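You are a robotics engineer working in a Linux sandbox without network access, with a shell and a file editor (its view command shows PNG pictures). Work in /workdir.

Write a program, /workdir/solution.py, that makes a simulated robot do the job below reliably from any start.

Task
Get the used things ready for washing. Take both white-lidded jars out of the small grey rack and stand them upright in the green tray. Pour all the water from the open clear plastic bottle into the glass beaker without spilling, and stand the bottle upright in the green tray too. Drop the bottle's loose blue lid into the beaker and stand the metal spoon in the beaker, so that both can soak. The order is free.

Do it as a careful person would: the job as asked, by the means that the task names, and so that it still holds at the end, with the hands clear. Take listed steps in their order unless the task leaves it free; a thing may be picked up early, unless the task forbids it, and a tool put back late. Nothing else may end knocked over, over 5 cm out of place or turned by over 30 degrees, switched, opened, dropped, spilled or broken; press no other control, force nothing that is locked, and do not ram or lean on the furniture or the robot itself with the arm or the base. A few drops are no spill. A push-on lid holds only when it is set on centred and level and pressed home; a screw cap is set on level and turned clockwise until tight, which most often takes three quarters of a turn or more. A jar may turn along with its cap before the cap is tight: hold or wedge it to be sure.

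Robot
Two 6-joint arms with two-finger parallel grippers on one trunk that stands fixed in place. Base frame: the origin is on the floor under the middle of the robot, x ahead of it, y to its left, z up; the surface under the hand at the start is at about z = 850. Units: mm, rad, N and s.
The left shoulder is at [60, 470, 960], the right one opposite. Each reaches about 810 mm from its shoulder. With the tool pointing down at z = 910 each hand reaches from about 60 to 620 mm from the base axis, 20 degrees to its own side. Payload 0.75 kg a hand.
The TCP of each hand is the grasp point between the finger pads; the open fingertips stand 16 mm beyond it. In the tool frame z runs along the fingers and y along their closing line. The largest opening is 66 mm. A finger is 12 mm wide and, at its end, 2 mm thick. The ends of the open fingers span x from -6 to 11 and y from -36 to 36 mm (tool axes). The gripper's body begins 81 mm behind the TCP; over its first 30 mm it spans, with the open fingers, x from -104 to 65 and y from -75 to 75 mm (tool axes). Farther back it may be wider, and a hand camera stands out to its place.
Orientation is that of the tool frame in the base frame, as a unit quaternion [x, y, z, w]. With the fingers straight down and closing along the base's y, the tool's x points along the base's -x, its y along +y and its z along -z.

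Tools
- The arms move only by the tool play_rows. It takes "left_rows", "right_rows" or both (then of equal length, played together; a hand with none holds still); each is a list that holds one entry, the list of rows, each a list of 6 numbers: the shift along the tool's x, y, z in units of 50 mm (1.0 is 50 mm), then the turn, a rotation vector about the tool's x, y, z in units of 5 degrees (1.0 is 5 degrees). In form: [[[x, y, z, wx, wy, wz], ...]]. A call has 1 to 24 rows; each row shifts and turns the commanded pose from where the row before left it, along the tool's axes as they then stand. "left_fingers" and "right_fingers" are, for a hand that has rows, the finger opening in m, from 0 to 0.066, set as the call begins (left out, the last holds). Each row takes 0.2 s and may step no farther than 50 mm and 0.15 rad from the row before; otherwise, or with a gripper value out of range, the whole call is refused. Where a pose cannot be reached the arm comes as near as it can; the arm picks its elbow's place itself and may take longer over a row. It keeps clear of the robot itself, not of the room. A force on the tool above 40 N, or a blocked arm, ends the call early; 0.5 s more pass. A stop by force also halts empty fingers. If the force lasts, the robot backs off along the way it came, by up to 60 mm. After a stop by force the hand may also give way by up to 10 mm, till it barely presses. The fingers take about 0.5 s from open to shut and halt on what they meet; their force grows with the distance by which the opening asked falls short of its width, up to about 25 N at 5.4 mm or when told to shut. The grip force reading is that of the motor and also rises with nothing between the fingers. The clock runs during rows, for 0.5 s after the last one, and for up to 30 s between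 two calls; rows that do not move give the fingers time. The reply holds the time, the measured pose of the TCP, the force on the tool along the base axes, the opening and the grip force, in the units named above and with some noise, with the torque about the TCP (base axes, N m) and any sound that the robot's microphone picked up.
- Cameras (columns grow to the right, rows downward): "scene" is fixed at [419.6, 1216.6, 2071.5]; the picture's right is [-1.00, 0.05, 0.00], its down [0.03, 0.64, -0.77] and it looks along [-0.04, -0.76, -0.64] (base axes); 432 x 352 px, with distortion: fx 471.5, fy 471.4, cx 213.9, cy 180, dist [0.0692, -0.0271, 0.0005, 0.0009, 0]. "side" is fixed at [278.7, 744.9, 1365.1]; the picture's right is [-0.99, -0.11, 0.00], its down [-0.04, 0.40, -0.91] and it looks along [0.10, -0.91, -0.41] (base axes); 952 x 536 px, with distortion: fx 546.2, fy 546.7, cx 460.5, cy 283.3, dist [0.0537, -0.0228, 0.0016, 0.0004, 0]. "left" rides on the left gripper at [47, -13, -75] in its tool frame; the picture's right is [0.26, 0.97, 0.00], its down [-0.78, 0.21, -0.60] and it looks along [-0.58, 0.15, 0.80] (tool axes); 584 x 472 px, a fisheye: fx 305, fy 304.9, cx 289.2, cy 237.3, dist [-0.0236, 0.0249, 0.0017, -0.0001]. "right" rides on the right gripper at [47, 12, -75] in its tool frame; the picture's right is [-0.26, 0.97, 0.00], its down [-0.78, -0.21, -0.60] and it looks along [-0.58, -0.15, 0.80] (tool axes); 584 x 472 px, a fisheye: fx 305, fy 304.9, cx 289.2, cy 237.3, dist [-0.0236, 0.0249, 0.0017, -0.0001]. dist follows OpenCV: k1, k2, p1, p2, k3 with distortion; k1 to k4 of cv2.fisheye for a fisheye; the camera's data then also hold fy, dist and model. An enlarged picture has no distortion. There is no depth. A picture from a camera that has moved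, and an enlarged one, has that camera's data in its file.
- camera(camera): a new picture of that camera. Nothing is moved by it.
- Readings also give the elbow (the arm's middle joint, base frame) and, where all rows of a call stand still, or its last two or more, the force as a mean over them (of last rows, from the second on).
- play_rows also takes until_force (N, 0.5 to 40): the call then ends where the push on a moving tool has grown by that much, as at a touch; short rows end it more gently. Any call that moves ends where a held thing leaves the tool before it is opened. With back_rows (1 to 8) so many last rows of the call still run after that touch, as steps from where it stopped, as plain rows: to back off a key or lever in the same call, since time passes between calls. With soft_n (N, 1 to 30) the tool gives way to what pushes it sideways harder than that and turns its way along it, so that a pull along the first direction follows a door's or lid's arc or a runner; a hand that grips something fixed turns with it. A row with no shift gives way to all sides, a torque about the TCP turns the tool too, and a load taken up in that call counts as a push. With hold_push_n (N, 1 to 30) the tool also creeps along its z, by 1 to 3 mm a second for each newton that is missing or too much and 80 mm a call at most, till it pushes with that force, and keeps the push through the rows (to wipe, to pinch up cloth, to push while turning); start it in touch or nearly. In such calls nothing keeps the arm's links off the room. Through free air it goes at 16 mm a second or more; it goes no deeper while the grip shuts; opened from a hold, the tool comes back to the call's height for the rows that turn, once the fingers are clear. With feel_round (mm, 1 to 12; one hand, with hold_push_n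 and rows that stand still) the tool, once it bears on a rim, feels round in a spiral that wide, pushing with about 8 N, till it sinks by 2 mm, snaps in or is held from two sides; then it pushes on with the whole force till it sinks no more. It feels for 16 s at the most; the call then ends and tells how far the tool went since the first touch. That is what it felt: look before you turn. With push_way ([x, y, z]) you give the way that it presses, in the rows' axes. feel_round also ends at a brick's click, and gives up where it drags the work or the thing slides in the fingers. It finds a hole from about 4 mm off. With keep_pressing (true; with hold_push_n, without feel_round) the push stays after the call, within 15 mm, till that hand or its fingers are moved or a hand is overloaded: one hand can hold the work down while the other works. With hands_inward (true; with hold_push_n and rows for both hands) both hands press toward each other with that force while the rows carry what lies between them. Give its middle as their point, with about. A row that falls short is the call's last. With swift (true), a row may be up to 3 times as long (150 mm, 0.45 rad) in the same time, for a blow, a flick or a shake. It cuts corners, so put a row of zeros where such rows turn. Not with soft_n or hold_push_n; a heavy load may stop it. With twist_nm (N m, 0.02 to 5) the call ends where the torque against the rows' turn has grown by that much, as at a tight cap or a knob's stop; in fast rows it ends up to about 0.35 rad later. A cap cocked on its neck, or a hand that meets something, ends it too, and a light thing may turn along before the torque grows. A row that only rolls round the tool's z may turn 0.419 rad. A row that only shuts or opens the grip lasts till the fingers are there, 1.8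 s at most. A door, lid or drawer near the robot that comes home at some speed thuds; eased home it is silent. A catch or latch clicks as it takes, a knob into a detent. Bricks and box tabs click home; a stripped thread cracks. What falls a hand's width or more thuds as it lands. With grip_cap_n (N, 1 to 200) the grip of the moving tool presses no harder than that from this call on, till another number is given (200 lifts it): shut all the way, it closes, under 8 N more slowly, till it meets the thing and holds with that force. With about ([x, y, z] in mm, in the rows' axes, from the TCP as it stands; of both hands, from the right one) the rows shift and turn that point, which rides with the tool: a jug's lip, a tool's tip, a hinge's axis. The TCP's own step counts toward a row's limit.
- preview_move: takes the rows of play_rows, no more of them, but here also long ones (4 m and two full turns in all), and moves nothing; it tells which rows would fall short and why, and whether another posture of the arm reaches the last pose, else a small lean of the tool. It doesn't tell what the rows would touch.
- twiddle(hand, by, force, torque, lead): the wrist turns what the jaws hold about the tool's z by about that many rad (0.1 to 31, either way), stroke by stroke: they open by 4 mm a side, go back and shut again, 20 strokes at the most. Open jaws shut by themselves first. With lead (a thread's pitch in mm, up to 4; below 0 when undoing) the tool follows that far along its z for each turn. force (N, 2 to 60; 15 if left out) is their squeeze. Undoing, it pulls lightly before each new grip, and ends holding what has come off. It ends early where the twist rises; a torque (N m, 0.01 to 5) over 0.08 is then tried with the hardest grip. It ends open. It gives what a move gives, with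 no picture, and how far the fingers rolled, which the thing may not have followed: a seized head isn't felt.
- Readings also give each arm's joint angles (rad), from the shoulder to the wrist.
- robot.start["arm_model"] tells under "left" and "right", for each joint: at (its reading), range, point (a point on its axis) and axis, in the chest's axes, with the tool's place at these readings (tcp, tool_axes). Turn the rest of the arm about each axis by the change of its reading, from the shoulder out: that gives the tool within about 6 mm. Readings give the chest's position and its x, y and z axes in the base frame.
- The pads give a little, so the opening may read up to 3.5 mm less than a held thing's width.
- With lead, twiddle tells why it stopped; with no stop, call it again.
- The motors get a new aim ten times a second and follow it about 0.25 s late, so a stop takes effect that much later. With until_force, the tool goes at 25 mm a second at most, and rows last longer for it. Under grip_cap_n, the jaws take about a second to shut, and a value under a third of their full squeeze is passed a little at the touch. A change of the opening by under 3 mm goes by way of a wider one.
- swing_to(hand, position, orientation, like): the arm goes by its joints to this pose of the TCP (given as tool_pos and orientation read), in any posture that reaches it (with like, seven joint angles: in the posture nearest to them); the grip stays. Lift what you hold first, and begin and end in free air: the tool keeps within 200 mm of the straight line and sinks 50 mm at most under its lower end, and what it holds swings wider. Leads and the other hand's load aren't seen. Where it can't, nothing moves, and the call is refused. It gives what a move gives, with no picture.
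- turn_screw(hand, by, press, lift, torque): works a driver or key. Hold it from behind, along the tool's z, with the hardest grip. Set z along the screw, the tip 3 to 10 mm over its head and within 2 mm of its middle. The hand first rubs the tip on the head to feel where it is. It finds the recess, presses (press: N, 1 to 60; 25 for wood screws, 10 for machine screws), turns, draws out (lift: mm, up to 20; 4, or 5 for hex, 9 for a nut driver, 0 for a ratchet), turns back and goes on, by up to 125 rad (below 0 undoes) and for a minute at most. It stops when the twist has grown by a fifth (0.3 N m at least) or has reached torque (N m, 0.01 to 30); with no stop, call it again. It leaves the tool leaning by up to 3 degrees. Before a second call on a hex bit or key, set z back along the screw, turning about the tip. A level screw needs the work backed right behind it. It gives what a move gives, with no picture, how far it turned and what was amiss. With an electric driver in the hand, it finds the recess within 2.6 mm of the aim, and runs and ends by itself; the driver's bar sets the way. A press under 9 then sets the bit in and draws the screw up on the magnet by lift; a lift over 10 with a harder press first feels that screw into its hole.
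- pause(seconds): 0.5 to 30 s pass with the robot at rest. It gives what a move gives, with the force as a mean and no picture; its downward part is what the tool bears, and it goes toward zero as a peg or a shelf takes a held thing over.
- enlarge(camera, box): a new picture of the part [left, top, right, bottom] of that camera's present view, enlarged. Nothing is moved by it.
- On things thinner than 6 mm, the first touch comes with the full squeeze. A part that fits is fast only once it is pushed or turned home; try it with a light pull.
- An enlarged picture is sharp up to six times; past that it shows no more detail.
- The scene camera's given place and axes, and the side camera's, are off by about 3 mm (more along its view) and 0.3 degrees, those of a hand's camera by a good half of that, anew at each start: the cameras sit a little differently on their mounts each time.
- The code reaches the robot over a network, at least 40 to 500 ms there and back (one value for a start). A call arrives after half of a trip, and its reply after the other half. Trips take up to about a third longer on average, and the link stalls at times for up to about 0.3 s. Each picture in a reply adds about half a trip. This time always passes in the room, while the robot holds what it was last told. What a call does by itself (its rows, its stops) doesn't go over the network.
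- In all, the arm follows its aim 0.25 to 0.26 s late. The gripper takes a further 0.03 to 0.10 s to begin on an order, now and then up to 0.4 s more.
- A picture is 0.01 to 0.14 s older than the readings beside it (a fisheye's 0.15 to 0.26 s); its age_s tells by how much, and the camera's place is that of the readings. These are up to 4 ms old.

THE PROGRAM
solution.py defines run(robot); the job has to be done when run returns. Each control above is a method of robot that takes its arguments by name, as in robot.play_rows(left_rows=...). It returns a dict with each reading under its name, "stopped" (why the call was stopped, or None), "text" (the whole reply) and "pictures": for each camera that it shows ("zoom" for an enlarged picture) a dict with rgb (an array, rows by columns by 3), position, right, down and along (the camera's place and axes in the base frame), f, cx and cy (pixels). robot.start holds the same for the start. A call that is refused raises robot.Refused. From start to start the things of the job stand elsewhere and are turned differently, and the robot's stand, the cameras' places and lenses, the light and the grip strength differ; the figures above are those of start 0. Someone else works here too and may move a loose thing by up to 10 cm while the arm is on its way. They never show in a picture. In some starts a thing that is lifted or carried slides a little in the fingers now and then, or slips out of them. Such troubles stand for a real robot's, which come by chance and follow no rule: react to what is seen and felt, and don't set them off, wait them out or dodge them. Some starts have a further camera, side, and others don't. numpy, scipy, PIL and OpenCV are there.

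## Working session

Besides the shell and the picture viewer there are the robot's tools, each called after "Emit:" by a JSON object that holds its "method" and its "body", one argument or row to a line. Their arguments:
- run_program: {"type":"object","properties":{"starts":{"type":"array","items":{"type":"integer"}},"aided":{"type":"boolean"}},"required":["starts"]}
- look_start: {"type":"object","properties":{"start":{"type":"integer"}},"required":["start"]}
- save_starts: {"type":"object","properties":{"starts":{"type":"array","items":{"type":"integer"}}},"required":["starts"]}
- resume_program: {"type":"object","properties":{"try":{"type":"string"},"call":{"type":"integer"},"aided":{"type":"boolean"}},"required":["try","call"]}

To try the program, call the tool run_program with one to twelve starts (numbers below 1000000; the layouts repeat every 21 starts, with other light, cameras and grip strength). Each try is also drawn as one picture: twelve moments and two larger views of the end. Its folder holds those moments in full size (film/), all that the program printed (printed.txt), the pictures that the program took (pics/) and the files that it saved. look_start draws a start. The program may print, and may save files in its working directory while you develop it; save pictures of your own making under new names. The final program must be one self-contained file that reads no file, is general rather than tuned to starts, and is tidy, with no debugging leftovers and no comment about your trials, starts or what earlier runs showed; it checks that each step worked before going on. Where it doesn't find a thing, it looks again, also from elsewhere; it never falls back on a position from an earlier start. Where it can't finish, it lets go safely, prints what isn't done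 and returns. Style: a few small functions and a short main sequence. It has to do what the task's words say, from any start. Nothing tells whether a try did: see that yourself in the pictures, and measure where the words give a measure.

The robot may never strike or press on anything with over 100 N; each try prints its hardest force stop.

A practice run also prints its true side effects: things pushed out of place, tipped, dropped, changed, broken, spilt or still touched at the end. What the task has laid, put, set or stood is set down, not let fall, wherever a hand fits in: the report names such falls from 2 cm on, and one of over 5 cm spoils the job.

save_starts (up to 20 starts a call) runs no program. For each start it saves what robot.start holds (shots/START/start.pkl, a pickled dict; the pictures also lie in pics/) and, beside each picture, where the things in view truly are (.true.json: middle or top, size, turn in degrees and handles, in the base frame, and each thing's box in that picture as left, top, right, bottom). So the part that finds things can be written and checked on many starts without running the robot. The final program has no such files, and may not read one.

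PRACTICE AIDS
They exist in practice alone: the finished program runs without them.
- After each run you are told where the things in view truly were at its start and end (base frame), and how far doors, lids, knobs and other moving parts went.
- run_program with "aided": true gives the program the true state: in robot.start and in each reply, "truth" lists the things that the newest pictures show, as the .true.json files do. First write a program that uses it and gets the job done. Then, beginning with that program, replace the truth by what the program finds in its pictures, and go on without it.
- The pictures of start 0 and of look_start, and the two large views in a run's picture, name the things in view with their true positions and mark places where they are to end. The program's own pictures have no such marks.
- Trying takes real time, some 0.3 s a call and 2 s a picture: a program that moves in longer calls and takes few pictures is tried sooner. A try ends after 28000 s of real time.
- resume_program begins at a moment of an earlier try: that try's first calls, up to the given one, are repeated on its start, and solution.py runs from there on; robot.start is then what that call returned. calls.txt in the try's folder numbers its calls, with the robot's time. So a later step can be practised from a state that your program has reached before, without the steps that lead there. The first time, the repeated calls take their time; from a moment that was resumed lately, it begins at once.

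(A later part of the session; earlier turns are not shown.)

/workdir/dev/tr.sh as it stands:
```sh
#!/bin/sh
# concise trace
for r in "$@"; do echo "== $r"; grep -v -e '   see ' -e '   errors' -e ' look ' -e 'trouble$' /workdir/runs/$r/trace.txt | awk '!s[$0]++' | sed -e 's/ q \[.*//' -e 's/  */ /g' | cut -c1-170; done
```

Emit:
{"method": "run_program", "body": {
  "starts": [44,50,51,52,53,54,55,56,57,58,59,60],
  "aided": true
}}

```text
start 44: the program ran to its end; ended at 445 s after 209 calls; force stops 0; side effects: none; picture: runs/014_start44/film.png
truly, at the start (base frame, mm): rinse water bottle middle [536.0, -131.0, 897.0], turned 82.0 degrees; lab beaker middle [456.0, 89.0, 897.0], turned -51.0 degrees; jar tray top [630.0, 159.0, 854.0], turned -96.0 degrees; slurry jar middle [401.0, 280.0, 878.0], turned -90.0 degrees; sample jar middle [401.0, 200.0, 878.0], turned -50.0 degrees; water bottle lid middle [320.0, 140.0, 855.0], turned -90.0 degrees; powder spoon middle [347.0, -215.0, 857.0], turned 75.0 degrees; emergency stop button middle [580.0, -440.0, 1093.0], slid to 0.0 (shut 0.0, open 8.0); jar lid middle [401.0, 200.0, 901.0], turned -50.0 degrees; jar lid middle [401.0, 280.0, 901.0], turned -90.0 degrees; mixer hood middle [500.0, -645.0, 977.0], turned to -0.0 degrees (shut 0.0, open 80.0); cell power switch middle [598.0, -440.0, 1016.0], turned to 90.0 degrees (shut 0.0, open 90.0); mixer start button middle [384.0, -653.0, 890.0], slid to -0.0 (shut 0.0, open 4.0); cell light switch middle [597.0, -385.0, 1016.0], turned to 90.0 degrees (shut 0.0, open 90.0); mixer cup middle [500.0, -645.0, 940.0], turned to -0.0 degrees (shut 0.0, open 360.0); mixer time dial middle [379.0, -694.0, 888.0], turned to 0.0 degrees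 (shut 0.0, open 90.0)
truly, at the end (base frame, mm): rinse water bottle middle [649.0, 130.0, 901.0], turned -63.0 degrees; lab beaker middle [456.0, 89.0, 897.0], turned -51.0 degrees; jar tray top [630.0, 159.0, 854.0], turned -96.0 degrees; slurry jar middle [606.0, 192.0, 878.0], turned -55.0 degrees; sample jar middle [667.0, 222.0, 878.0], turned -121.0 degrees; water bottle lid middle [461.0, 81.0, 859.0], turned -92.0 degrees; powder spoon middle [474.0, 103.0, 928.0], turned -143.0 degrees; mixer time dial middle [379.0, -694.0, 888.0], turned to 0.0 degrees (shut 0.0, open 90.0); mixer start button middle [384.0, -653.0, 890.0], slid to -0.0 (shut 0.0, open 4.0); lab balance side door middle [490.0, 929.0, 1042.0], slid to 0.0 (shut 0.0, open 108.0)
truly, parts that move: emergency stop button slides from 0 (shut) to 8 (open) mm: 0 at the start, 0 to 0 on the way, 0 at the end; mixer hood turns from 0 (shut) to 80 (open) degrees: -0 at the start, -0 to -0 on the way, -0 at the end; cell power switch turns from 0 (shut) to 90 (open) degrees: 90 at the start, 90 to 90 on the way, 90 at the end; mixer start button slides from 0 (shut) to 4 (open) mm: -0 at the start, -0 to -0 on the way, -0 at the end; cell light switch turns from 0 (shut) to 90 (open) degrees: 90 at the start, 90 to 90 on the way, 90 at the end; mixer cup turns from 0 (shut) to 360 (open) degrees: -0 at the start, -0 to -0 on the way, -0 at the end; mixer time dial turns from 0 (shut) to 90 (open) degrees: 0 at the start, 0 to 0 on the way, 0 at the end; next button slides from 0 (shut) to 4 (open) mm: -0 at the start, -0 to -0 on the way, -0 at the end
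robot time 444, real 1280, calls 209

start 50: the program ran to its end; ended at 426 s after 203 calls; force stops 0; side effects: none; picture: runs/014_start50/film.png
truly, at the start (base frame, mm): rinse water bottle middle [519.0, -196.0, 897.0], turned -148.0 degrees; lab beaker middle [272.0, -65.0, 897.0], turned 180.0 degrees; jar tray top [590.0, 86.0, 854.0], turned 96.0 degrees; slurry jar middle [401.0, 180.0, 878.0], turned -90.0 degrees; sample jar middle [401.0, 100.0, 878.0], turned -50.0 degrees; water bottle lid middle [320.0, 40.0, 855.0], turned -90.0 degrees; powder spoon middle [355.0, -237.0, 857.0], turned -131.0 degrees; emergency stop button middle [580.0, -540.0, 1093.0], slid to 0.0 (shut 0.0, open 8.0); ethanol pump middle [595.0, 450.0, 1046.0], slid to -0.0 (shut 0.0, open 20.0); cell light switch middle [597.0, -485.0, 1016.0], turned to 90.0 degrees (shut 0.0, open 90.0); next button middle [602.0, -430.0, 1018.0], slid to -0.0 (shut 0.0, open 4.0); cell power switch middle [598.0, -540.0, 1016.0], turned to 90.0 degrees (shut 0.0, open 90.0); back button middle [602.0, -375.0, 1018.0], slid to -0.0 (shut 0.0, open 4.0); crucible middle [533.0, -495.0, 872.0], turned -90.0 degrees; crucible middle [533.0, -540.0, 872.0], turned -53.0 degrees; ethanol dispenser middle [571.0, 450.0, 936.0], turned -90.0 degrees
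truly, at the end (base frame, mm): rinse water bottle middle [573.0, 24.0, 901.0], turned -115.0 degrees; lab beaker middle [272.0, -65.0, 897.0], turned 180.0 degrees; jar tray top [590.0, 86.0, 854.0], turned 96.0 degrees; slurry jar middle [555.0, 114.0, 878.0], turned -78.0 degrees; sample jar middle [616.0, 118.0, 878.0], turned -86.0 degrees; water bottle lid middle [268.0, -75.0, 859.0], turned -116.0 degrees; powder spoon middle [263.0, -56.0, 922.0], turned -52.0 degrees; mixer time dial middle [379.0, -794.0, 888.0], turned to 0.0 degrees (shut 0.0, open 90.0); mixer start button middle [384.0, -753.0, 890.0], slid to -0.0 (shut 0.0, open 4.0)
truly, parts that move: emergency stop button slides from 0 (shut) to 8 (open) mm: 0 at the start, 0 to 0 on the way, 0 at the end; ethanol pump slides from 0 (shut) to 20 (open) mm: -0 at the start, -0 to -0 on the way, -0 at the end; cell light switch turns from 0 (shut) to 90 (open) degrees: 90 at the start, 90 to 90 on the way, 90 at the end; next button slides from 0 (shut) to 4 (open) mm: -0 at the start, -0 to -0 on the way, -0 at the end; cell power switch turns from 0 (shut) to 90 (open) degrees: 90 at the start, 90 to 90 on the way, 90 at the end; back button slides from 0 (shut) to 4 (open) mm: -0 at the start, -0 to -0 on the way, -0 at the end; lab balance tare button slides from 0 (shut) to 2 (open) mm: -0 at the start, -0 to -0 on the way, -0 at the end; mixer hood turns from 0 (shut) to 80 (open) degrees: -0 at the start, -0 to -0 on the way, -0 at the end
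robot time 419, real 1231, calls 203

start 51: the program ran to its end; ended at 332 s after 180 calls; force stops 0; side effects: none; picture: runs/014_start51/film.png
truly, at the start (base frame, mm): rinse water bottle middle [519.0, -69.0, 897.0], turned -91.0 degrees; lab beaker middle [340.0, 45.0, 897.0], turned 116.0 degrees; jar tray top [591.0, 145.0, 854.0], turned -80.0 degrees; slurry jar middle [401.0, 280.0, 878.0], turned -90.0 degrees; sample jar middle [401.0, 200.0, 878.0], turned -50.0 degrees; water bottle lid middle [320.0, 140.0, 855.0], turned -90.0 degrees; powder spoon middle [358.0, -301.0, 857.0], turned 7.0 degrees; emergency stop button middle [580.0, -440.0, 1093.0], slid to 0.0 (shut 0.0, open 8.0); jar lid middle [401.0, 200.0, 901.0], turned -50.0 degrees; mixer hood middle [500.0, -645.0, 977.0], turned to -0.0 degrees (shut 0.0, open 80.0); jar lid middle [401.0, 280.0, 901.0], turned -90.0 degrees; cell power switch middle [598.0, -440.0, 1016.0], turned to 90.0 degrees (shut 0.0, open 90.0); mixer start button middle [384.0, -653.0, 890.0], slid to -0.0 (shut 0.0, open 4.0); cell light switch middle [597.0, -385.0, 1016.0], turned to 90.0 degrees (shut 0.0, open 90.0); mixer cup middle [500.0, -645.0, 940.0], turned to -0.0 degrees (shut 0.0, open 360.0); mixer time dial middle [379.0, -694.0, 888.0], turned to 0.0 degrees (shut 0.0, open 90.0)
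truly, at the end (base frame, mm): rinse water bottle middle [623.0, 98.0, 901.0], turned -93.0 degrees; lab beaker middle [340.0, 45.0, 897.0], turned 116.0 degrees; jar tray top [591.0, 145.0, 854.0], turned -80.0 degrees; slurry jar middle [582.0, 207.0, 878.0], turned -151.0 degrees; sample jar middle [561.0, 140.0, 878.0], turned 23.0 degrees; water bottle lid middle [341.0, 37.0, 894.0], turned -31.0 degrees; powder spoon middle [334.0, 68.0, 921.0], turned -71.0 degrees; mixer time dial middle [379.0, -694.0, 888.0], turned to 0.0 degrees (shut 0.0, open 90.0); mixer start button middle [384.0, -653.0, 890.0], slid to -0.0 (shut 0.0, open 4.0); lab balance side door middle [490.0, 929.0, 1042.0], slid to 0.0 (shut 0.0, open 108.0)
truly, parts that move: emergency stop button slides from 0 (shut) to 8 (open) mm: 0 at the start, 0 to 0 on the way, 0 at the end; mixer hood turns from 0 (shut) to 80 (open) degrees: -0 at the start, -0 to -0 on the way, -0 at the end; cell power switch turns from 0 (shut) to 90 (open) degrees: 90 at the start, 90 to 90 on the way, 90 at the end; mixer start button slides from 0 (shut) to 4 (open) mm: -0 at the start, -0 to -0 on the way, -0 at the end; cell light switch turns from 0 (shut) to 90 (open) degrees: 90 at the start, 90 to 90 on the way, 90 at the end; mixer cup turns from 0 (shut) to 360 (open) degrees: -0 at the start, -0 to -0 on the way, -0 at the end; mixer time dial turns from 0 (shut) to 90 (open) degrees: 0 at the start, 0 to 0 on the way, 0 at the end; next button slides from 0 (shut) to 4 (open) mm: -0 at the start, -0 to -0 on the way, -0 at the end
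robot time 331, real 1040, calls 180

start 52: the program ran to its end; ended at 369 s after 187 calls; force stops 0; side effects: none; picture: runs/014_start52/film.png
truly, at the start (base frame, mm): rinse water bottle middle [558.0, -234.0, 897.0], turned 165.0 degrees; lab beaker middle [379.0, -139.0, 897.0], turned 163.0 degrees; jar tray top [555.0, 20.0, 854.0], turned -95.0 degrees; slurry jar middle [401.0, 180.0, 878.0], turned -90.0 degrees; sample jar middle [401.0, 100.0, 878.0], turned -50.0 degrees; water bottle lid middle [320.0, 40.0, 855.0], turned -90.0 degrees; powder spoon middle [294.0, -275.0, 857.0], turned 75.0 degrees; ethanol pump middle [595.0, 450.0, 1046.0], slid to -0.0 (shut 0.0, open 20.0); ethanol dispenser middle [571.0, 450.0, 936.0], turned -90.0 degrees; back button middle [602.0, -375.0, 1018.0], slid to -0.0 (shut 0.0, open 4.0); jar lid middle [401.0, 180.0, 901.0], turned -90.0 degrees; lab balance side door middle [490.0, 829.0, 1042.0], slid to 0.0 (shut 0.0, open 108.0); next button middle [602.0, -430.0, 1018.0], slid to -0.0 (shut 0.0, open 4.0); jar lid middle [401.0, 100.0, 901.0], turned -50.0 degrees; grit pot middle [600.0, 575.0, 880.0], turned -90.0 degrees
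truly, at the end (base frame, mm): rinse water bottle middle [550.0, -41.0, 901.0], turned -124.0 degrees; lab beaker middle [379.0, -139.0, 897.0], turned 163.0 degrees; jar tray top [555.0, 20.0, 854.0], turned -95.0 degrees; slurry jar middle [586.0, 47.0, 878.0], turned -7.0 degrees; sample jar middle [527.0, 54.0, 878.0], turned -50.0 degrees; water bottle lid middle [377.0, -152.0, 886.0], turned -93.0 degrees; powder spoon middle [385.0, -142.0, 914.0], turned 145.0 degrees; mixer time dial middle [379.0, -794.0, 888.0], turned to 0.0 degrees (shut 0.0, open 90.0); mixer start button middle [384.0, -753.0, 890.0], slid to -0.0 (shut 0.0, open 4.0); lab balance side door middle [490.0, 829.0, 1042.0], slid to 0.0 (shut 0.0, open 108.0)
truly, parts that move: ethanol pump slides from 0 (shut) to 20 (open) mm: -0 at the start, -0 to -0 on the way, -0 at the end; back button slides from 0 (shut) to 4 (open) mm: -0 at the start, -0 to -0 on the way, -0 at the end; lab balance side door slides from 0 (shut) to 108 (open) mm: 0 at the start, 0 to 0 on the way, 0 at the end; next button slides from 0 (shut) to 4 (open) mm: -0 at the start, -0 to -0 on the way, -0 at the end; lab balance tare button slides from 0 (shut) to 2 (open) mm: -0 at the start, -0 to -0 on the way, -0 at the end; mixer start button slides from 0 (shut) to 4 (open) mm: -0 at the start, -0 to -0 on the way, -0 at the end; mixer time dial turns from 0 (shut) to 90 (open) degrees: 0 at the start, 0 to 0 on the way, 0 at the end; cell light switch turns from 0 (shut) to 90 (open) degrees: 90 at the start, 90 to 90 on the way, 90 at the end
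robot time 367, real 1035, calls 187

start 53: the program ran to its end; ended at 418 s after 204 calls; force stops 0; side effects: none; picture: runs/014_start53/film.png
truly, at the start (base frame, mm): rinse water bottle middle [553.0, -326.0, 897.0], turned -172.0 degrees; lab beaker middle [361.0, -128.0, 897.0], turned -75.0 degrees; jar tray top [553.0, -159.0, 854.0], turned -103.0 degrees; slurry jar middle [401.0, 130.0, 878.0], turned -90.0 degrees; sample jar middle [401.0, 50.0, 878.0], turned -50.0 degrees; water bottle lid middle [320.0, -10.0, 855.0], turned -90.0 degrees; powder spoon middle [419.0, -456.0, 857.0], turned -172.0 degrees; ethanol pump middle [595.0, 400.0, 1046.0], slid to -0.0 (shut 0.0, open 20.0); lab balance side door middle [490.0, 779.0, 1042.0], slid to 0.0 (shut 0.0, open 108.0); jar lid middle [401.0, 50.0, 901.0], turned -50.0 degrees; ethanol dispenser middle [571.0, 400.0, 936.0], turned -90.0 degrees; back button middle [602.0, -425.0, 1018.0], slid to -0.0 (shut 0.0, open 4.0); jar tray middle [553.0, -159.0, 864.0], turned -103.0 degrees; grit pot middle [600.0, 525.0, 880.0], turned -90.0 degrees; lab balance tare button middle [372.0, 820.0, 911.0], slid to -0.0 (shut 0.0, open 2.0)
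truly, at the end (base frame, mm): rinse water bottle middle [545.0, -184.0, 901.0], turned -34.0 degrees; lab beaker middle [360.0, -128.0, 897.0], turned -75.0 degrees; jar tray top [552.0, -157.0, 854.0], turned -103.0 degrees; slurry jar middle [540.0, -90.0, 878.0], turned -53.0 degrees; sample jar middle [565.0, -229.0, 878.0], turned 20.0 degrees; water bottle lid middle [372.0, -134.0, 897.0], turned 170.0 degrees; powder spoon middle [346.0, -113.0, 921.0], turned -51.0 degrees; mixer time dial middle [379.0, -844.0, 888.0], turned to 0.0 degrees (shut 0.0, open 90.0); mixer start button middle [384.0, -803.0, 890.0], slid to -0.0 (shut 0.0, open 4.0); lab balance side door middle [490.0, 779.0, 1042.0], slid to 0.0 (shut 0.0, open 108.0)
truly, parts that move: ethanol pump slides from 0 (shut) to 20 (open) mm: -0 at the start, -0 to -0 on the way, -0 at the end; lab balance side door slides from 0 (shut) to 108 (open) mm: 0 at the start, 0 to 0 on the way, 0 at the end; back button slides from 0 (shut) to 4 (open) mm: -0 at the start, -0 to -0 on the way, -0 at the end; lab balance tare button slides from 0 (shut) to 2 (open) mm: -0 at the start, -0 to -0 on the way, -0 at the end; mixer start button slides from 0 (shut) to 4 (open) mm: -0 at the start, -0 to -0 on the way, -0 at the end; mixer time dial turns from 0 (shut) to 90 (open) degrees: 0 at the start, 0 to 0 on the way, 0 at the end; next button slides from 0 (shut) to 4 (open) mm: -0 at the start, -0 to -0 on the way, -0 at the end; cell light switch turns from 0 (shut) to 90 (open) degrees: 90 at the start, 90 to 90 on the way, 90 at the end
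robot time 417, real 1131, calls 204

start 54: the program ran to its end; ended at 478 s after 232 calls; force stops 1, the hardest at 40 N; side effects: none; picture: runs/014_start54/film.png
truly, at the start (base frame, mm): rinse water bottle middle [586.0, -283.0, 897.0], turned 5.0 degrees; lab beaker middle [459.0, -90.0, 897.0], turned -93.0 degrees; jar tray top [589.0, 115.0, 854.0], turned -61.0 degrees; slurry jar middle [401.0, 180.0, 878.0], turned -90.0 degrees; sample jar middle [401.0, 100.0, 878.0], turned -50.0 degrees; water bottle lid middle [320.0, 40.0, 855.0], turned -90.0 degrees; powder spoon middle [329.0, -413.0, 857.0], turned -36.0 degrees; ethanol pump middle [595.0, 450.0, 1046.0], slid to -0.0 (shut 0.0, open 20.0); ethanol dispenser middle [571.0, 450.0, 936.0], turned -90.0 degrees; jar lid middle [401.0, 100.0, 901.0], turned -50.0 degrees; jar lid middle [401.0, 180.0, 901.0], turned -90.0 degrees; lab balance side door middle [490.0, 829.0, 1042.0], slid to 0.0 (shut 0.0, open 108.0); grit pot middle [600.0, 575.0, 880.0], turned -90.0 degrees
truly, at the end (base frame, mm): rinse water bottle middle [620.0, 65.0, 901.0], turned -18.0 degrees; lab beaker middle [459.0, -90.0, 897.0], turned -93.0 degrees; jar tray top [589.0, 115.0, 854.0], turned -61.0 degrees; slurry jar middle [551.0, 129.0, 878.0], turned -102.0 degrees; sample jar middle [603.0, 158.0, 878.0], turned -73.0 degrees; water bottle lid middle [469.0, -87.0, 869.0], turned -109.0 degrees; powder spoon middle [456.0, -82.0, 914.0], turned -110.0 degrees; mixer time dial middle [379.0, -794.0, 888.0], turned to 0.0 degrees (shut 0.0, open 90.0); mixer start button middle [384.0, -753.0, 890.0], slid to -0.0 (shut 0.0, open 4.0); lab balance side door middle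 [490.0, 829.0, 1042.0], slid to 0.0 (shut 0.0, open 108.0)
truly, parts that move: ethanol pump slides from 0 (shut) to 20 (open) mm: -0 at the start, -0 to -0 on the way, -0 at the end; lab balance side door slides from 0 (shut) to 108 (open) mm: 0 at the start, 0 to 0 on the way, 0 at the end; lab balance tare button slides from 0 (shut) to 2 (open) mm: -0 at the start, -0 to -0 on the way, -0 at the end; mixer start button slides from 0 (shut) to 4 (open) mm: -0 at the start, -0 to -0 on the way, -0 at the end; mixer time dial turns from 0 (shut) to 90 (open) degrees: 0 at the start, 0 to 0 on the way, 0 at the end; mixer hood turns from 0 (shut) to 80 (open) degrees: -0 at the start, -0 to -0 on the way, -0 at the end; mixer cup turns from 0 (shut) to 360 (open) degrees: -0 at the start, -0 to -0 on the way, -0 at the end; back button slides from 0 (shut) to 4 (open) mm: -0 at the start, -0 to -0 on the way, -0 at the end
384 Trouble: the fingers missed the spoon
robot time 476, real 1341, calls 232

start 55: the program ran to its end; ended at 356 s after 180 calls; force stops 0; side effects: none; picture: runs/014_start55/film.png
truly, at the start (base frame, mm): rinse water bottle middle [507.0, -163.0, 897.0], turned 24.0 degrees; lab beaker middle [428.0, -21.0, 897.0], turned 41.0 degrees; jar tray top [607.0, -8.0, 854.0], turned 87.0 degrees; slurry jar middle [401.0, 230.0, 878.0], turned -90.0 degrees; sample jar middle [401.0, 150.0, 878.0], turned -50.0 degrees; water bottle lid middle [320.0, 90.0, 855.0], turned -90.0 degrees; powder spoon middle [308.0, -261.0, 857.0], turned 87.0 degrees; emergency stop button middle [580.0, -490.0, 1093.0], slid to 0.0 (shut 0.0, open 8.0); ethanol pump middle [595.0, 500.0, 1046.0], slid to -0.0 (shut 0.0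, open 20.0); cell power switch middle [598.0, -490.0, 1016.0], turned to 90.0 degrees (shut 0.0, open 90.0); cell light switch middle [597.0, -435.0, 1016.0], turned to 90.0 degrees (shut 0.0, open 90.0); next button middle [602.0, -380.0, 1018.0], slid to -0.0 (shut 0.0, open 4.0); mixer hood middle [500.0, -695.0, 977.0], turned to -0.0 degrees (shut 0.0, open 80.0); back button middle [602.0, -325.0, 1018.0], slid to -0.0 (shut 0.0, open 4.0); jar lid middle [401.0, 230.0, 901.0], turned -90.0 degrees; mixer start button middle [384.0, -703.0, 890.0], slid to -0.0 (shut 0.0, open 4.0)
truly, at the end (base frame, mm): rinse water bottle middle [601.0, -61.0, 901.0], turned -1.0 degrees; lab beaker middle [428.0, -21.0, 897.0], turned 41.0 degrees; jar tray top [604.0, -4.0, 854.0], turned 86.0 degrees; slurry jar middle [571.0, -5.0, 878.0], turned -56.0 degrees; sample jar middle [608.0, 58.0, 878.0], turned -8.0 degrees; water bottle lid middle [444.0, -18.0, 885.0], turned -134.0 degrees; powder spoon middle [437.0, -18.0, 914.0], turned -166.0 degrees; mixer time dial middle [379.0, -744.0, 888.0], turned to 0.0 degrees (shut 0.0, open 90.0); mixer start button middle [384.0, -703.0, 890.0], slid to -0.0 (shut 0.0, open 4.0); lab balance side door middle [490.0, 879.0, 1042.0], slid to 0.0 (shut 0.0, open 108.0)
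truly, parts that move: emergency stop button slides from 0 (shut) to 8 (open) mm: 0 at the start, 0 to 0 on the way, 0 at the end; ethanol pump slides from 0 (shut) to 20 (open) mm: -0 at the start, -0 to -0 on the way, -0 at the end; cell power switch turns from 0 (shut) to 90 (open) degrees: 90 at the start, 90 to 90 on the way, 90 at the end; cell light switch turns from 0 (shut) to 90 (open) degrees: 90 at the start, 90 to 90 on the way, 90 at the end; next button slides from 0 (shut) to 4 (open) mm: -0 at the start, -0 to -0 on the way, -0 at the end; mixer hood turns from 0 (shut) to 80 (open) degrees: -0 at the start, -0 to -0 on the way, -0 at the end; back button slides from 0 (shut) to 4 (open) mm: -0 at the start, -0 to -0 on the way, -0 at the end; mixer start button slides from 0 (shut) to 4 (open) mm: -0 at the start, -0 to -0 on the way, -0 at the end
robot time 355, real 1053, calls 180

start 56: the program ran to its end; ended at 385 s after 208 calls; force stops 0; side effects: none; picture: runs/014_start56/film.png
truly, at the start (base frame, mm): rinse water bottle middle [546.0, -258.0, 897.0], turned 57.0 degrees; lab beaker middle [348.0, -85.0, 897.0], turned 171.0 degrees; jar tray top [631.0, 103.0, 854.0], turned 81.0 degrees; slurry jar middle [401.0, 180.0, 878.0], turned -90.0 degrees; sample jar middle [401.0, 100.0, 878.0], turned -50.0 degrees; water bottle lid middle [320.0, 40.0, 855.0], turned -90.0 degrees; powder spoon middle [381.0, -378.0, 857.0], turned 53.0 degrees; ethanol pump middle [595.0, 450.0, 1046.0], slid to -0.0 (shut 0.0, open 20.0); ethanol dispenser middle [571.0, 450.0, 936.0], turned -90.0 degrees; jar lid middle [401.0, 100.0, 901.0], turned -50.0 degrees; jar lid middle [401.0, 180.0, 901.0], turned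 -90.0 degrees; lab balance side door middle [490.0, 829.0, 1042.0], slid to 0.0 (shut 0.0, open 108.0); grit pot middle [600.0, 575.0, 880.0], turned -90.0 degrees
truly, at the end (base frame, mm): rinse water bottle middle [598.0, 47.0, 901.0], turned 128.0 degrees; lab beaker middle [348.0, -85.0, 897.0], turned 171.0 degrees; jar tray top [631.0, 102.0, 854.0], turned 81.0 degrees; slurry jar middle [609.0, 142.0, 878.0], turned -102.0 degrees; sample jar middle [669.0, 131.0, 878.0], turned -111.0 degrees; water bottle lid middle [334.0, -82.0, 888.0], turned -108.0 degrees; powder spoon middle [340.0, -80.0, 914.0], turned -42.0 degrees; mixer time dial middle [379.0, -794.0, 888.0], turned to 0.0 degrees (shut 0.0, open 90.0); mixer start button middle [384.0, -753.0, 890.0], slid to -0.0 (shut 0.0, open 4.0); lab balance side door middle [490.0, 829.0, 1042.0], slid to 0.0 (shut 0.0, open 108.0)
truly, parts that move: ethanol pump slides from 0 (shut) to 20 (open) mm: -0 at the start, -0 to -0 on the way, -0 at the end; lab balance side door slides from 0 (shut) to 108 (open) mm: 0 at the start, 0 to 0 on the way, 0 at the end; lab balance tare button slides from 0 (shut) to 2 (open) mm: -0 at the start, -0 to -0 on the way, -0 at the end; mixer start button slides from 0 (shut) to 4 (open) mm: -0 at the start, -0 to -0 on the way, -0 at the end; mixer time dial turns from 0 (shut) to 90 (open) degrees: 0 at the start, 0 to 0 on the way, 0 at the end; mixer hood turns from 0 (shut) to 80 (open) degrees: -0 at the start, -0 to -0 on the way, -0 at the end; mixer cup turns from 0 (shut) to 360 (open) degrees: -0 at the start, -0 to -0 on the way, -0 at the end; back button slides from 0 (shut) to 4 (open) mm: -0 at the start, -0 to -0 on the way, -0 at the end
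300 Trouble: the fingers missed the spoon
robot time 385, real 1116, calls 208

start 57: the program ran to its end; ended at 508 s after 228 calls; force stops 0; side effects: none; picture: runs/014_start57/film.png
truly, at the start (base frame, mm): rinse water bottle middle [534.0, -113.0, 897.0], turned 91.0 degrees; lab beaker middle [434.0, 87.0, 897.0], turned 76.0 degrees; jar tray top [618.0, 112.0, 854.0], turned -81.0 degrees; slurry jar middle [401.0, 280.0, 878.0], turned -90.0 degrees; sample jar middle [401.0, 200.0, 878.0], turned -50.0 degrees; water bottle lid middle [320.0, 140.0, 855.0], turned -90.0 degrees; powder spoon middle [344.0, -127.0, 857.0], turned 148.0 degrees; emergency stop button middle [580.0, -440.0, 1093.0], slid to 0.0 (shut 0.0, open 8.0); jar lid middle [401.0, 200.0, 901.0], turned -50.0 degrees; jar lid middle [401.0, 280.0, 901.0], turned -90.0 degrees; mixer hood middle [500.0, -645.0, 977.0], turned to -0.0 degrees (shut 0.0, open 80.0); cell power switch middle [598.0, -440.0, 1016.0], turned to 90.0 degrees (shut 0.0, open 90.0); mixer start button middle [384.0, -653.0, 890.0], slid to -0.0 (shut 0.0, open 4.0); cell light switch middle [597.0, -385.0, 1016.0], turned to 90.0 degrees (shut 0.0, open 90.0); mixer cup middle [500.0, -645.0, 940.0], turned to -0.0 degrees (shut 0.0, open 360.0); transfer rack middle [420.0, 240.0, 858.0], turned -90.0 degrees
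truly, at the end (base frame, mm): rinse water bottle middle [604.0, 45.0, 901.0], turned 175.0 degrees; lab beaker middle [434.0, 86.0, 897.0], turned 77.0 degrees; jar tray top [618.0, 112.0, 854.0], turned -81.0 degrees; slurry jar middle [581.0, 137.0, 878.0], turned -114.0 degrees; sample jar middle [641.0, 178.0, 878.0], turned -111.0 degrees; water bottle lid middle [442.0, 79.0, 870.0], turned -90.0 degrees; powder spoon middle [442.0, 86.0, 914.0], turned 148.0 degrees; mixer time dial middle [379.0, -694.0, 888.0], turned to 0.0 degrees (shut 0.0, open 90.0); mixer start button middle [384.0, -653.0, 890.0], slid to -0.0 (shut 0.0, open 4.0); lab balance side door middle [490.0, 929.0, 1042.0], slid to 0.0 (shut 0.0, open 108.0)
truly, parts that move: emergency stop button slides from 0 (shut) to 8 (open) mm: 0 at the start, 0 to 0 on the way, 0 at the end; mixer hood turns from 0 (shut) to 80 (open) degrees: -0 at the start, -0 to -0 on the way, -0 at the end; cell power switch turns from 0 (shut) to 90 (open) degrees: 90 at the start, 90 to 90 on the way, 90 at the end; mixer start button slides from 0 (shut) to 4 (open) mm: -0 at the start, -0 to -0 on the way, -0 at the end; cell light switch turns from 0 (shut) to 90 (open) degrees: 90 at the start, 90 to 90 on the way, 90 at the end; mixer cup turns from 0 (shut) to 360 (open) degrees: -0 at the start, -0 to -0 on the way, -0 at the end; mixer time dial turns from 0 (shut) to 90 (open) degrees: 0 at the start, 0 to 0 on the way, 0 at the end; next button slides from 0 (shut) to 4 (open) mm: -0 at the start, -0 to -0 on the way, -0 at the end
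229 Trouble: the fingers missed the first jar
robot time 505, real 1377, calls 228

start 58: the program ran to its end; ended at 353 s after 197 calls; force stops 0; side effects: none; picture: runs/014_start58/film.png
truly, at the start (base frame, mm): rinse water bottle middle [477.0, -257.0, 897.0], turned -162.0 degrees; lab beaker middle [309.0, -32.0, 897.0], turned -86.0 degrees; jar tray top [588.0, 46.0, 854.0], turned -77.0 degrees; slurry jar middle [401.0, 180.0, 878.0], turned -90.0 degrees; sample jar middle [401.0, 100.0, 878.0], turned -50.0 degrees; water bottle lid middle [320.0, 40.0, 855.0], turned -90.0 degrees; powder spoon middle [343.0, -297.0, 857.0], turned 49.0 degrees; ethanol pump middle [595.0, 450.0, 1046.0], slid to -0.0 (shut 0.0, open 20.0); ethanol dispenser middle [571.0, 450.0, 936.0], turned -90.0 degrees; jar lid middle [401.0, 100.0, 901.0], turned -50.0 degrees; jar lid middle [401.0, 180.0, 901.0], turned -90.0 degrees; lab balance side door middle [490.0, 829.0, 1042.0], slid to 0.0 (shut 0.0, open 108.0); grit pot middle [600.0, 575.0, 880.0], turned -90.0 degrees
truly, at the end (base frame, mm): rinse water bottle middle [600.0, -14.0, 901.0], turned -56.0 degrees; lab beaker middle [309.0, -32.0, 897.0], turned -86.0 degrees; jar tray top [588.0, 45.0, 854.0], turned -77.0 degrees; slurry jar middle [610.0, 82.0, 878.0], turned 6.0 degrees; sample jar middle [549.0, 69.0, 878.0], turned -38.0 degrees; water bottle lid middle [315.0, -42.0, 859.0], turned -68.0 degrees; powder spoon middle [295.0, -17.0, 928.0], turned -53.0 degrees; mixer time dial middle [379.0, -794.0, 888.0], turned to 0.0 degrees (shut 0.0, open 90.0); mixer start button middle [384.0, -753.0, 890.0], slid to -0.0 (shut 0.0, open 4.0)
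truly, parts that move: ethanol pump slides from 0 (shut) to 20 (open) mm: -0 at the start, -0 to -0 on the way, -0 at the end; lab balance side door slides from 0 (shut) to 108 (open) mm: 0 at the start, 0 to 0 on the way, 0 at the end; lab balance tare button slides from 0 (shut) to 2 (open) mm: -0 at the start, -0 to -0 on the way, -0 at the end; back button slides from 0 (shut) to 4 (open) mm: -0 at the start, -0 to -0 on the way, -0 at the end; mixer start button slides from 0 (shut) to 4 (open) mm: -0 at the start, -0 to -0 on the way, -0 at the end; mixer time dial turns from 0 (shut) to 90 (open) degrees: 0 at the start, 0 to 0 on the way, 0 at the end; mixer hood turns from 0 (shut) to 80 (open) degrees: -0 at the start, -0 to -0 on the way, -0 at the end; next button slides from 0 (shut) to 4 (open) mm: -0 at the start, -0 to -0 on the way, -0 at the end
robot time 352, real 1063, calls 197

start 59: the program ran to its end; ended at 794 s after 458 calls; force stops 0; side effects: none; picture: runs/014_start59/film.png
truly, at the start (base frame, mm): rinse water bottle middle [571.0, -199.0, 897.0], turned -150.0 degrees; lab beaker middle [356.0, -137.0, 897.0], turned 34.0 degrees; jar tray top [639.0, -49.0, 854.0], turned 177.0 degrees; slurry jar middle [451.0, 180.0, 878.0], turned -90.0 degrees; sample jar middle [451.0, 100.0, 878.0], turned -50.0 degrees; water bottle lid middle [370.0, 40.0, 855.0], turned -90.0 degrees; powder spoon middle [433.0, -332.0, 857.0], turned 138.0 degrees; ethanol pump middle [645.0, 450.0, 1046.0], slid to -0.0 (shut 0.0, open 20.0); jar lid middle [451.0, 180.0, 901.0], turned -90.0 degrees; back button middle [652.0, -375.0, 1018.0], slid to -0.0 (shut 0.0, open 4.0); ethanol dispenser middle [621.0, 450.0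, 936.0], turned -90.0 degrees; jar lid middle [451.0, 100.0, 901.0], turned -50.0 degrees
truly, at the end (base frame, mm): rinse water bottle middle [643.0, -71.0, 901.0], turned -163.0 degrees; lab beaker middle [355.0, -137.0, 897.0], turned 34.0 degrees; jar tray top [639.0, -49.0, 854.0], turned 177.0 degrees; slurry jar middle [575.0, -46.0, 878.0], turned -20.0 degrees; sample jar middle [329.0, -30.0, 874.0], turned -63.0 degrees; water bottle lid middle [363.0, -146.0, 859.0], turned -93.0 degrees; powder spoon middle [345.0, -120.0, 927.0], turned -49.0 degrees; mixer time dial middle [429.0, -794.0, 888.0], turned to 0.0 degrees (shut 0.0, open 90.0); mixer start button middle [434.0, -753.0, 890.0], slid to -0.0 (shut 0.0, open 4.0)
truly, parts that move: ethanol pump slides from 0 (shut) to 20 (open) mm: -0 at the start, -0 to -0 on the way, -0 at the end; back button slides from 0 (shut) to 4 (open) mm: -0 at the start, -0 to -0 on the way, -0 at the end; lab balance tare button slides from 0 (shut) to 2 (open) mm: -0 at the start, -0 to -0 on the way, -0 at the end; mixer time dial turns from 0 (shut) to 90 (open) degrees: 0 at the start, 0 to 0 on the way, 0 at the end; mixer start button slides from 0 (shut) to 4 (open) mm: -0 at the start, -0 to -0 on the way, -0 at the end; next button slides from 0 (shut) to 4 (open) mm: -0 at the start, -0 to -0 on the way, -0 at the end; cell light switch turns from 0 (shut) to 90 (open) degrees: 90 at the start, 90 to 90 on the way, 90 at the end; emergency stop button slides from 0 (shut) to 8 (open) mm: 0 at the start, 0 to 0 on the way, 0 at the end
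339 Trouble: no arm gets the second jar to the tray
450 Trouble: no arm gets the second jar to the tray
560 Trouble: no arm gets the second jar to the tray
669 Trouble: no arm gets the second jar to the tray
674 Not done: stand the second jar in the tray
robot time 794, real 2172, calls 458

start 60: the program ran to its end; ended at 355 s after 182 calls; force stops 0; side effects: none; picture: runs/014_start60/film.png
truly, at the start (base frame, mm): rinse water bottle middle [557.0, -177.0, 897.0], turned -56.0 degrees; lab beaker middle [321.0, 34.0, 897.0], turned 178.0 degrees; jar tray top [602.0, 75.0, 854.0], turned -67.0 degrees; slurry jar middle [401.0, 280.0, 878.0], turned -90.0 degrees; sample jar middle [401.0, 200.0, 878.0], turned -50.0 degrees; water bottle lid middle [320.0, 140.0, 855.0], turned -90.0 degrees; powder spoon middle [358.0, -268.0, 857.0], turned 115.0 degrees; emergency stop button middle [580.0, -440.0, 1093.0], slid to 0.0 (shut 0.0, open 8.0); mixer hood middle [500.0, -645.0, 977.0], turned to -0.0 degrees (shut 0.0, open 80.0); jar lid middle [401.0, 200.0, 901.0], turned -50.0 degrees; cell power switch middle [598.0, -440.0, 1016.0], turned to 90.0 degrees (shut 0.0, open 90.0); mixer start button middle [384.0, -653.0, 890.0], slid to -0.0 (shut 0.0, open 4.0); cell light switch middle [597.0, -385.0, 1016.0], turned to 90.0 degrees (shut 0.0, open 90.0); mixer cup middle [500.0, -645.0, 940.0], turned to -0.0 degrees (shut 0.0, open 360.0); jar lid middle [401.0, 280.0, 901.0], turned -90.0 degrees; mixer time dial middle [379.0, -694.0, 888.0], turned to 0.0 degrees (shut 0.0, open 90.0)
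truly, at the end (base frame, mm): rinse water bottle middle [604.0, 8.0, 901.0], turned 34.0 degrees; lab beaker middle [321.0, 34.0, 897.0], turned 178.0 degrees; jar tray top [602.0, 74.0, 854.0], turned -68.0 degrees; slurry jar middle [576.0, 134.0, 878.0], turned -78.0 degrees; sample jar middle [603.0, 74.0, 878.0], turned -146.0 degrees; water bottle lid middle [324.0, 44.0, 868.0], turned -93.0 degrees; powder spoon middle [318.0, 42.0, 914.0], turned -100.0 degrees; mixer time dial middle [379.0, -694.0, 888.0], turned to 0.0 degrees (shut 0.0, open 90.0); mixer start button middle [384.0, -653.0, 890.0], slid to -0.0 (shut 0.0, open 4.0); lab balance side door middle [490.0, 929.0, 1042.0], slid to 0.0 (shut 0.0, open 108.0)
truly, parts that move: emergency stop button slides from 0 (shut) to 8 (open) mm: 0 at the start, 0 to 0 on the way, 0 at the end; mixer hood turns from 0 (shut) to 80 (open) degrees: -0 at the start, -0 to -0 on the way, -0 at the end; cell power switch turns from 0 (shut) to 90 (open) degrees: 90 at the start, 90 to 90 on the way, 90 at the end; mixer start button slides from 0 (shut) to 4 (open) mm: -0 at the start, -0 to -0 on the way, -0 at the end; cell light switch turns from 0 (shut) to 90 (open) degrees: 90 at the start, 90 to 90 on the way, 90 at the end; mixer cup turns from 0 (shut) to 360 (open) degrees: -0 at the start, -0 to -0 on the way, -0 at the end; mixer time dial turns from 0 (shut) to 90 (open) degrees: 0 at the start, 0 to 0 on the way, 0 at the end; next button slides from 0 (shut) to 4 (open) mm: -0 at the start, -0 to -0 on the way, -0 at the end
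robot time 354, real 1012, calls 182
```

```bash
cd /workdir/dev; sh tr.sh 014_start59 | grep -v -e ' seek ' -e 'in hand' | cut -c1-130 | head -48; for s in 54 56 57; do sh tr.sh 014_start$s | grep -B7 -A3 Trouble | cut -c1-150; done; sh tr.sh 014_start55 | grep -E 'stand|tray|reach' | cut -c1-140; grep -h -E 'handle|drop lid' ../runs/014*/trace.txt | grep -v False | cut -c1-90
```

```text
== 014_start59
 16.0 plan bottle right cost 6.3 pitch 20 h 52 flip 1
 61.1 plan bottle right cost 5.6 pitch 20 h 52 flip 1
 72.2 reach bottle call 23 at [ 573.4 -205.2 902. ] miss [ 0.7 -2.5 -2.4] rot 0.2 w 66.0 F [-16.5, -4.1, 4.0]
 75.3 grasp bottle call 25 at [ 573.4 -205.2 902. ] miss [0.6 0.7 0.2] rot 0.1 w 48.6 F [1.9, 0.2, -2.0]
 96.9 pour bottle call 34 at [ 401.9 -173.2 988.1] miss [ 0.5 -1.1 -0.8] rot 0.2 w 48.6 F [15.5, 7.0, -0.9]
108.8 pour bottle call 37 at [ 380.6 -157.7 1007.2] miss [ 0.1 -0.4 0. ] rot 0.5 w 48.3 F [0.5, -0.7, 4.6]
125.2 water 53.875
134.4 tray 2.0444642648109213 [ -0. -23.5 4. ]
149.7 TRUE moved call 54 rinse water bottle [638. -73. 935.] -> [642. -72. 903.] tilt 5
150.6 stand bottle call 55 at [640.4 -78.1 902. ] miss [ 2.3 -0.5 5.8] rot 0.8 w 48.3 F [-2.4, -1.0, 6.5]
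156.5 plan first jar left cost 4.7 pitch 28 h 46 flip 1
185.6 plan first jar left cost 4.4 pitch 28 h 46 flip 1
201.8 reach first jar call 76 at [452.8 175.3 900. ] miss [ 1.8 -0.5 -0.1] rot 0.5 w 60.9 F [-12.2, 4.5, 3.0]
203.4 grasp first jar call 77 at [452.8 175.3 900. ] miss [ 2.6 -0.7 -0.3] rot 0.5 w 33.9 F [-8.5, 3.1, 3.3]
214.9 tray 3.0020118868808687 [-65.7 -0. 4. ]
225.8 stand first jar call 91 at [576.3 -49.4 896. ] miss [-0.2 -1.2 3. ] rot 0.5 w 33.6 F [-0.9, 3.4, 6.6]
232.1 plan second jar left cost 12.6 pitch 80 h 46 flip 1
243.0 reach second jar call 101 at [452.6 95.3 900. ] miss [ 0.7 1.7 -0.1] rot 0.4 w 60.6 F [1.7, -3.1, 4.5]
244.6 TRUE moved call 102 sample jar [451. 100. 878.] -> [451. 103. 879.] tilt 3
244.6 grasp second jar call 102 at [452.6 95.3 900. ] miss [ 1.1 1.8 -1.1] rot 0.4 w 33.0 F [1.3, -2.7, 6.6]
250.8 tray inf [-65.7 -30.7 4. ]
262.6 stand second jar call 115 at [330. -35. 892.] miss [ 1.3 -0.7 1.8] rot 0.5 w 32.7 F [-2.2, 7.2, 7.0]
268.6 plan second jar left cost 36.1 pitch 66 h 46 flip 1
278.1 reach second jar call 125 at [329. -36.4 896. ] miss [-0.7 -0.3 -0.3] rot 0.4 w 60.9 F [-8.0, 13.3, 1.5]
279.7 grasp second jar call 126 at [329. -36.4 896. ] miss [ 1.5 -2.6 0.5] rot 0.6 w 33.3 F [0.8, -1.8, 3.7]
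287.2 tray inf [-65.7 -30.7 4. ]
298.1 stand second jar call 139 at [330. -35. 892.] miss [-0.8 -1.2 3.4] rot 0.5 w 33.3 F [-2.6, 9.3, 4.6]
304.2 plan second jar left cost 100.0 pitch 66 h 46 flip 1
313.6 reach second jar call 149 at [327.8 -37.1 896. ] miss [ 0.7 0. -2.5] rot 0.4 w 60.9 F [-6.4, 13.1, 1.3]
315.2 grasp second jar call 150 at [327.8 -37.1 896. ] miss [ 1.4 0.3 -2.3] rot 0.6 w 33.0 F [-3.8, 6.9, 3.1]
321.8 tray inf [-65.7 -30.7 4. ]
333.0 stand second jar call 163 at [330. -35. 892.] miss [ 0.5 -0.8 1.6] rot 0.2 w 33.0 F [0.6, 2.0, 8.0]
339.1 PRINT Trouble: no arm gets the second jar to the tray
344.4 plan second jar left cost 12.1 pitch 66 h 46 flip 1
353.3 reach second jar call 176 at [330.1 -34.1 896. ] miss [-0.9 0.6 -1.2] rot 0.4 w 60.9 F [-7.8, 15.1, 0.4]
354.9 grasp second jar call 177 at [330.1 -34.1 896. ] miss [ 0.9 -1. -0.3] rot 0.4 w 33.3 F [-3.2, 7.4, 2.2]
361.5 tray inf [-65.7 -30.7 4. ]
372.6 stand second jar call 190 at [330. -35. 892.] miss [ 0.3 -0.9 2.8] rot 0.4 w 33.3 F [-1.3, 5.8, 5.8]
378.8 plan second jar left cost 36.0 pitch 66 h 46 flip 1
388.1 reach second jar call 200 at [330.4 -35.5 896. ] miss [-0. -1. -1.8] rot 0.3 w 60.9 F [-7.2, 11.6, 2.3]
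389.8 grasp second jar call 201 at [330.4 -35.5 896. ] miss [ 1. -2. -1.8] rot 0.3 w 33.0 F [-5.5, 8.8, 1.5]
396.5 tray inf [-65.7 -30.7 4. ]
407.6 stand second jar call 214 at [330. -35. 892.] miss [-1. -0.2 1.1] rot 0.2 w 33.0 F [-2.9, 7.2, 4.5]
414.0 plan second jar left cost 100.0 pitch 66 h 46 flip 1
423.3 reach second jar call 224 at [328.4 -34.3 896. ] miss [-0.4 1.4 -3. ] rot 0.5 w 60.9 F [-5.2, 11.4, 2.5]
426.4 grasp second jar call 226 at [328.4 -34.3 896. ] miss [ 1.4 -1.2 3.1] rot 0.6 w 33.3 F [6.4, -13.5, 0.1]
433.0 tray inf [-65.7 -30.7 4. ]
364.5 lid 0.5803585111402759
364.5 plan spoon right cost 7.3 pitch 78 h 15 flip 1
376.8 reach spoon call 177 at [ 303.9 -402.8 865.1] miss [ 0.6 -0.4 2. ] rot 0.3 w 36.7 F [-1.6, 4.5, 25.1]
379.0 close call 180 0.59 [ 5.1 -1.1 0. ]
380.5 STOP call 181 play_rows stopped in row 1 (right hand): the force on the tool passed its limit at 40 N (the readings are from after the stop); th
380.5 TRUE moved call 181 powder spoon [ 329. -413. 857.] -> [ 326. -417. 857.] tilt 5
380.5 grasp spoon call 181 at [ 303.9 -402.8 865.1] miss [-0.9 -2.6 3. ] rot 0.5 w 20.9 F [-6.0, -5.4, -0.6]
384.4 PRINT Trouble: the fingers missed the spoon
394.4 seek spoon 0.57 d1441 [ 323.7 -423.4 852. ]
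394.4 plan spoon right cost 7.6 pitch 78 h 15 flip 1
416.9 reach spoon call 199 at [ 301.7 -407. 865.1] miss [1. 1.2 2.7] rot 0.2 w 36.4 F [-1.3, 2.8, 18.7]
264.6 TRUE moved call 140 water bottle lid [345. -84. 960.] -> [345. -88. 873.] tilt 18
271.6 lid 0.6838134535876497
271.6 plan spoon right cost 7.1 pitch 56 h 15 flip 1
294.6 TRUE moved call 153 powder spoon [ 381. -378. 857.] -> [ 311. -447. 857.] tilt 0
294.6 reach spoon call 153 at [ 368.5 -409.1 865.2] miss [-2.4 0.1 -1. ] rot 0.4 w 35.6 F [-4.4, -3.4, 11.6]
296.4 close call 156 0.15 [-7.8 5.4 0. ]
296.4 grasp spoon call 156 at [ 368.5 -409.1 865.2] miss [-2. -0.1 -0.9] rot 0.2 w 35.6 F [-2.5, -2.2, 8.2]
299.9 PRINT Trouble: the fingers missed the spoon
309.2 seek spoon 0.57 d1187 [ 315.4 -459.4 852. ]
309.2 plan spoon right cost 7.6 pitch 78 h 15 flip 1
332.4 reach spoon call 175 at [ 297.4 -482.2 865.1] miss [ 0.7 -0.5 1.9] rot 0.3 w 35.8 F [-2.1, -5.0, 19.0]
204.8 plan first jar left cost 2.9 pitch 52 h 46 flip 1
211.0 plan first jar left cost 3.1 pitch 52 h 46 flip 1
216.6 seek second jar 0.29 d244 lat 2.3 dep 3.1 [408. 271.7 852. ]
222.3 reach first jar call 85 at [395.2 185.3 900. ] miss [-1.4 0.6 -2.6] rot 0.5 w 61.0 F [0.2, -1.8, 5.6]
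224.1 TRUE moved call 86 sample jar [401. 200. 878.] -> [404. 201. 880.] tilt 6
224.1 grasp first jar call 86 at [395.2 185.3 900. ] miss [-1.3 1.1 -2.7] rot 0.2 w 26.6 F [-2.3, 1.0, 4.4]
226.4 TRUE moved call 87 sample jar [404. 201. 880.] -> [400. 201. 878.] tilt 0
229.1 PRINT Trouble: the fingers missed the first jar
244.6 seek first jar 0.63 d1180 [405.1 192.7 852. ]
244.6 plan first jar left cost 3.8 pitch 52 h 46 flip 1
269.2 reach first jar call 109 at [404.4 193.2 900. ] miss [-0.8 0.3 -1. ] rot 0.6 w 60.7 F [1.1, -1.6, 5.9]
 12.6 seek tray 0.70 d1454 [603.1 -4.4 852. ]
 69.1 reach bottle call 24 at [ 504.4 -159.9 892. ] miss [-0.5 0.8 1.4] rot 0.1 w 65.9 F [-14.7, -6.5, 3.7]
117.1 tray 1.9805430170773608 [-58.5 -0. 4. ]
122.3 seek tray 0.61 d1457 lat 1.6 dep 0.9 [603.3 -6. 850. ]
127.5 stand bottle call 54 at [601.4 -62.9 892. ] miss [1.9 0.3 6.7] rot 0.8 w 49.8 F [-13.6, -6.3, 5.1]
177.6 reach first jar call 75 at [398.7 233.2 900. ] miss [ 0.9 1.2 -2.6] rot 0.6 w 61.0 F [4.3, 0.1, 6.0]
187.6 tray 4.13233991624902 [ 0. 30.7 4. ]
193.0 seek tray 0.48 d1457 lat 1.6 dep 0.9 [603.3 -5.9 850. ]
198.2 stand first jar call 89 at [573.6 -3.1 896. ] miss [-0.3 -1.9 -0.3] rot 0.5 w 33.1 F [-5.1, 5.7, 9.3]
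202.7 TRUE moved call 91 jar tray [607. -8. 864.] -> [604. -4. 854.] tilt None
214.9 reach second jar call 99 at [398.7 153.4 900. ] miss [ 2.3 -1.2 1.1] rot 0.8 w 61.0 F [-12.3, 7.0, 2.6]
223.8 tray 1.7752242460397962 [65.7 0. 4. ]
228.7 seek tray 0.27 d176 lat 3.0 dep -1.7 [601.1 -3.6 852. ]
228.7 seek tray 0.24 d1454 lat 3.5 dep -1.1 [600.5 -2.1 850. ]
235.2 stand second jar call 113 at [608.5 62.2 896. ] miss [ 0.4 -2. 4.6] rot 0.4 w 33.4 F [-21.3, 11.3, 5.5]
252.3 reach lid call 123 at [321.9 99.6 867.4] miss [0.8 1.8 1. ] rot 0.4 w 59.5 F [5.2, 1.9, 15.6]
305.1 reach spoon call 150 at [ 305.2 -283. 865.2] miss [ 1.7 -1.5 -0.2] rot 0.4 w 35.0 F [1.2, -6.4, 13.9]
346.1 drop lid call 164 at [453.9  93.7 972.3] miss [-1.  -1.8 -2.2] rot 0.4 w 36.7 F [1.0
431.0   handle 0.7832118961487705
324.8 drop lid call 150 at [268.7 -60.9 972.4] miss [-0.2  1.1 -1.6] rot 0.4 w 36.5 F [0.9
406.6   handle 0.5327943206289362
231.9 drop lid call 127 at [338.5  49.3 972.3] miss [-0.8  0.7  0.5] rot 0.2 w 36.6 F [0.0
318.9   handle 0.5869274509294229
298.0 drop lid call 143 at [ 377.1 -142.9  972.3] miss [-0.1  0.8  1.7] rot 0.2 w 36.9 F [
355.8   handle 0.6140737667840411
346.4 drop lid call 165 at [ 355.4 -144.9  972.3] miss [-0.3 -0.3 -1.9] rot 0.4 w 36.7 F [
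405.1   handle 0.6663516233456063
355.8 drop lid call 166 at [ 452.7 -102.7  972.4] miss [ 1.9 -0.7  0.3] rot 0.3 w 36.7 F [
464.7   handle 0.7678254766040127
271.8 drop lid call 135 at [422.1 -10.  972.4] miss [-0.1 -0.6 -0.3] rot 0.4 w 36.6 F [-3.
343.6   handle 0.5149083382404481
263.1 drop lid call 139 at [343.4 -90.5 972.4] miss [-2.2  0.4 -1.6] rot 0.7 w 36.6 F [7.3
373.9   handle 0.5207470396059205
409.4 drop lid call 183 at [435.5  83.9 972.3] miss [ 0.7 -1.3  0.5] rot 0.3 w 36.7 F [-0.
492.1   handle 0.8051093653553905
263.8 drop lid call 141 at [311.9 -31.7 972.4] miss [-1.7 -0.3 -1.4] rot 0.4 w 36.8 F [2.6
340.9   handle 0.5069629120865164
719.6 drop lid call 418 at [ 356.3 -144.9  972.3] miss [-0.7  0.3  0.1] rot 0.3 w 36.6 F [
782.9   handle 0.759735983599275
274.9 drop lid call 138 at [318.4  32.1 972.3] miss [-1.1 -0.8 -0.5] rot 0.4 w 36.8 F [1.2
342.8   handle 0.6018679029298607
```

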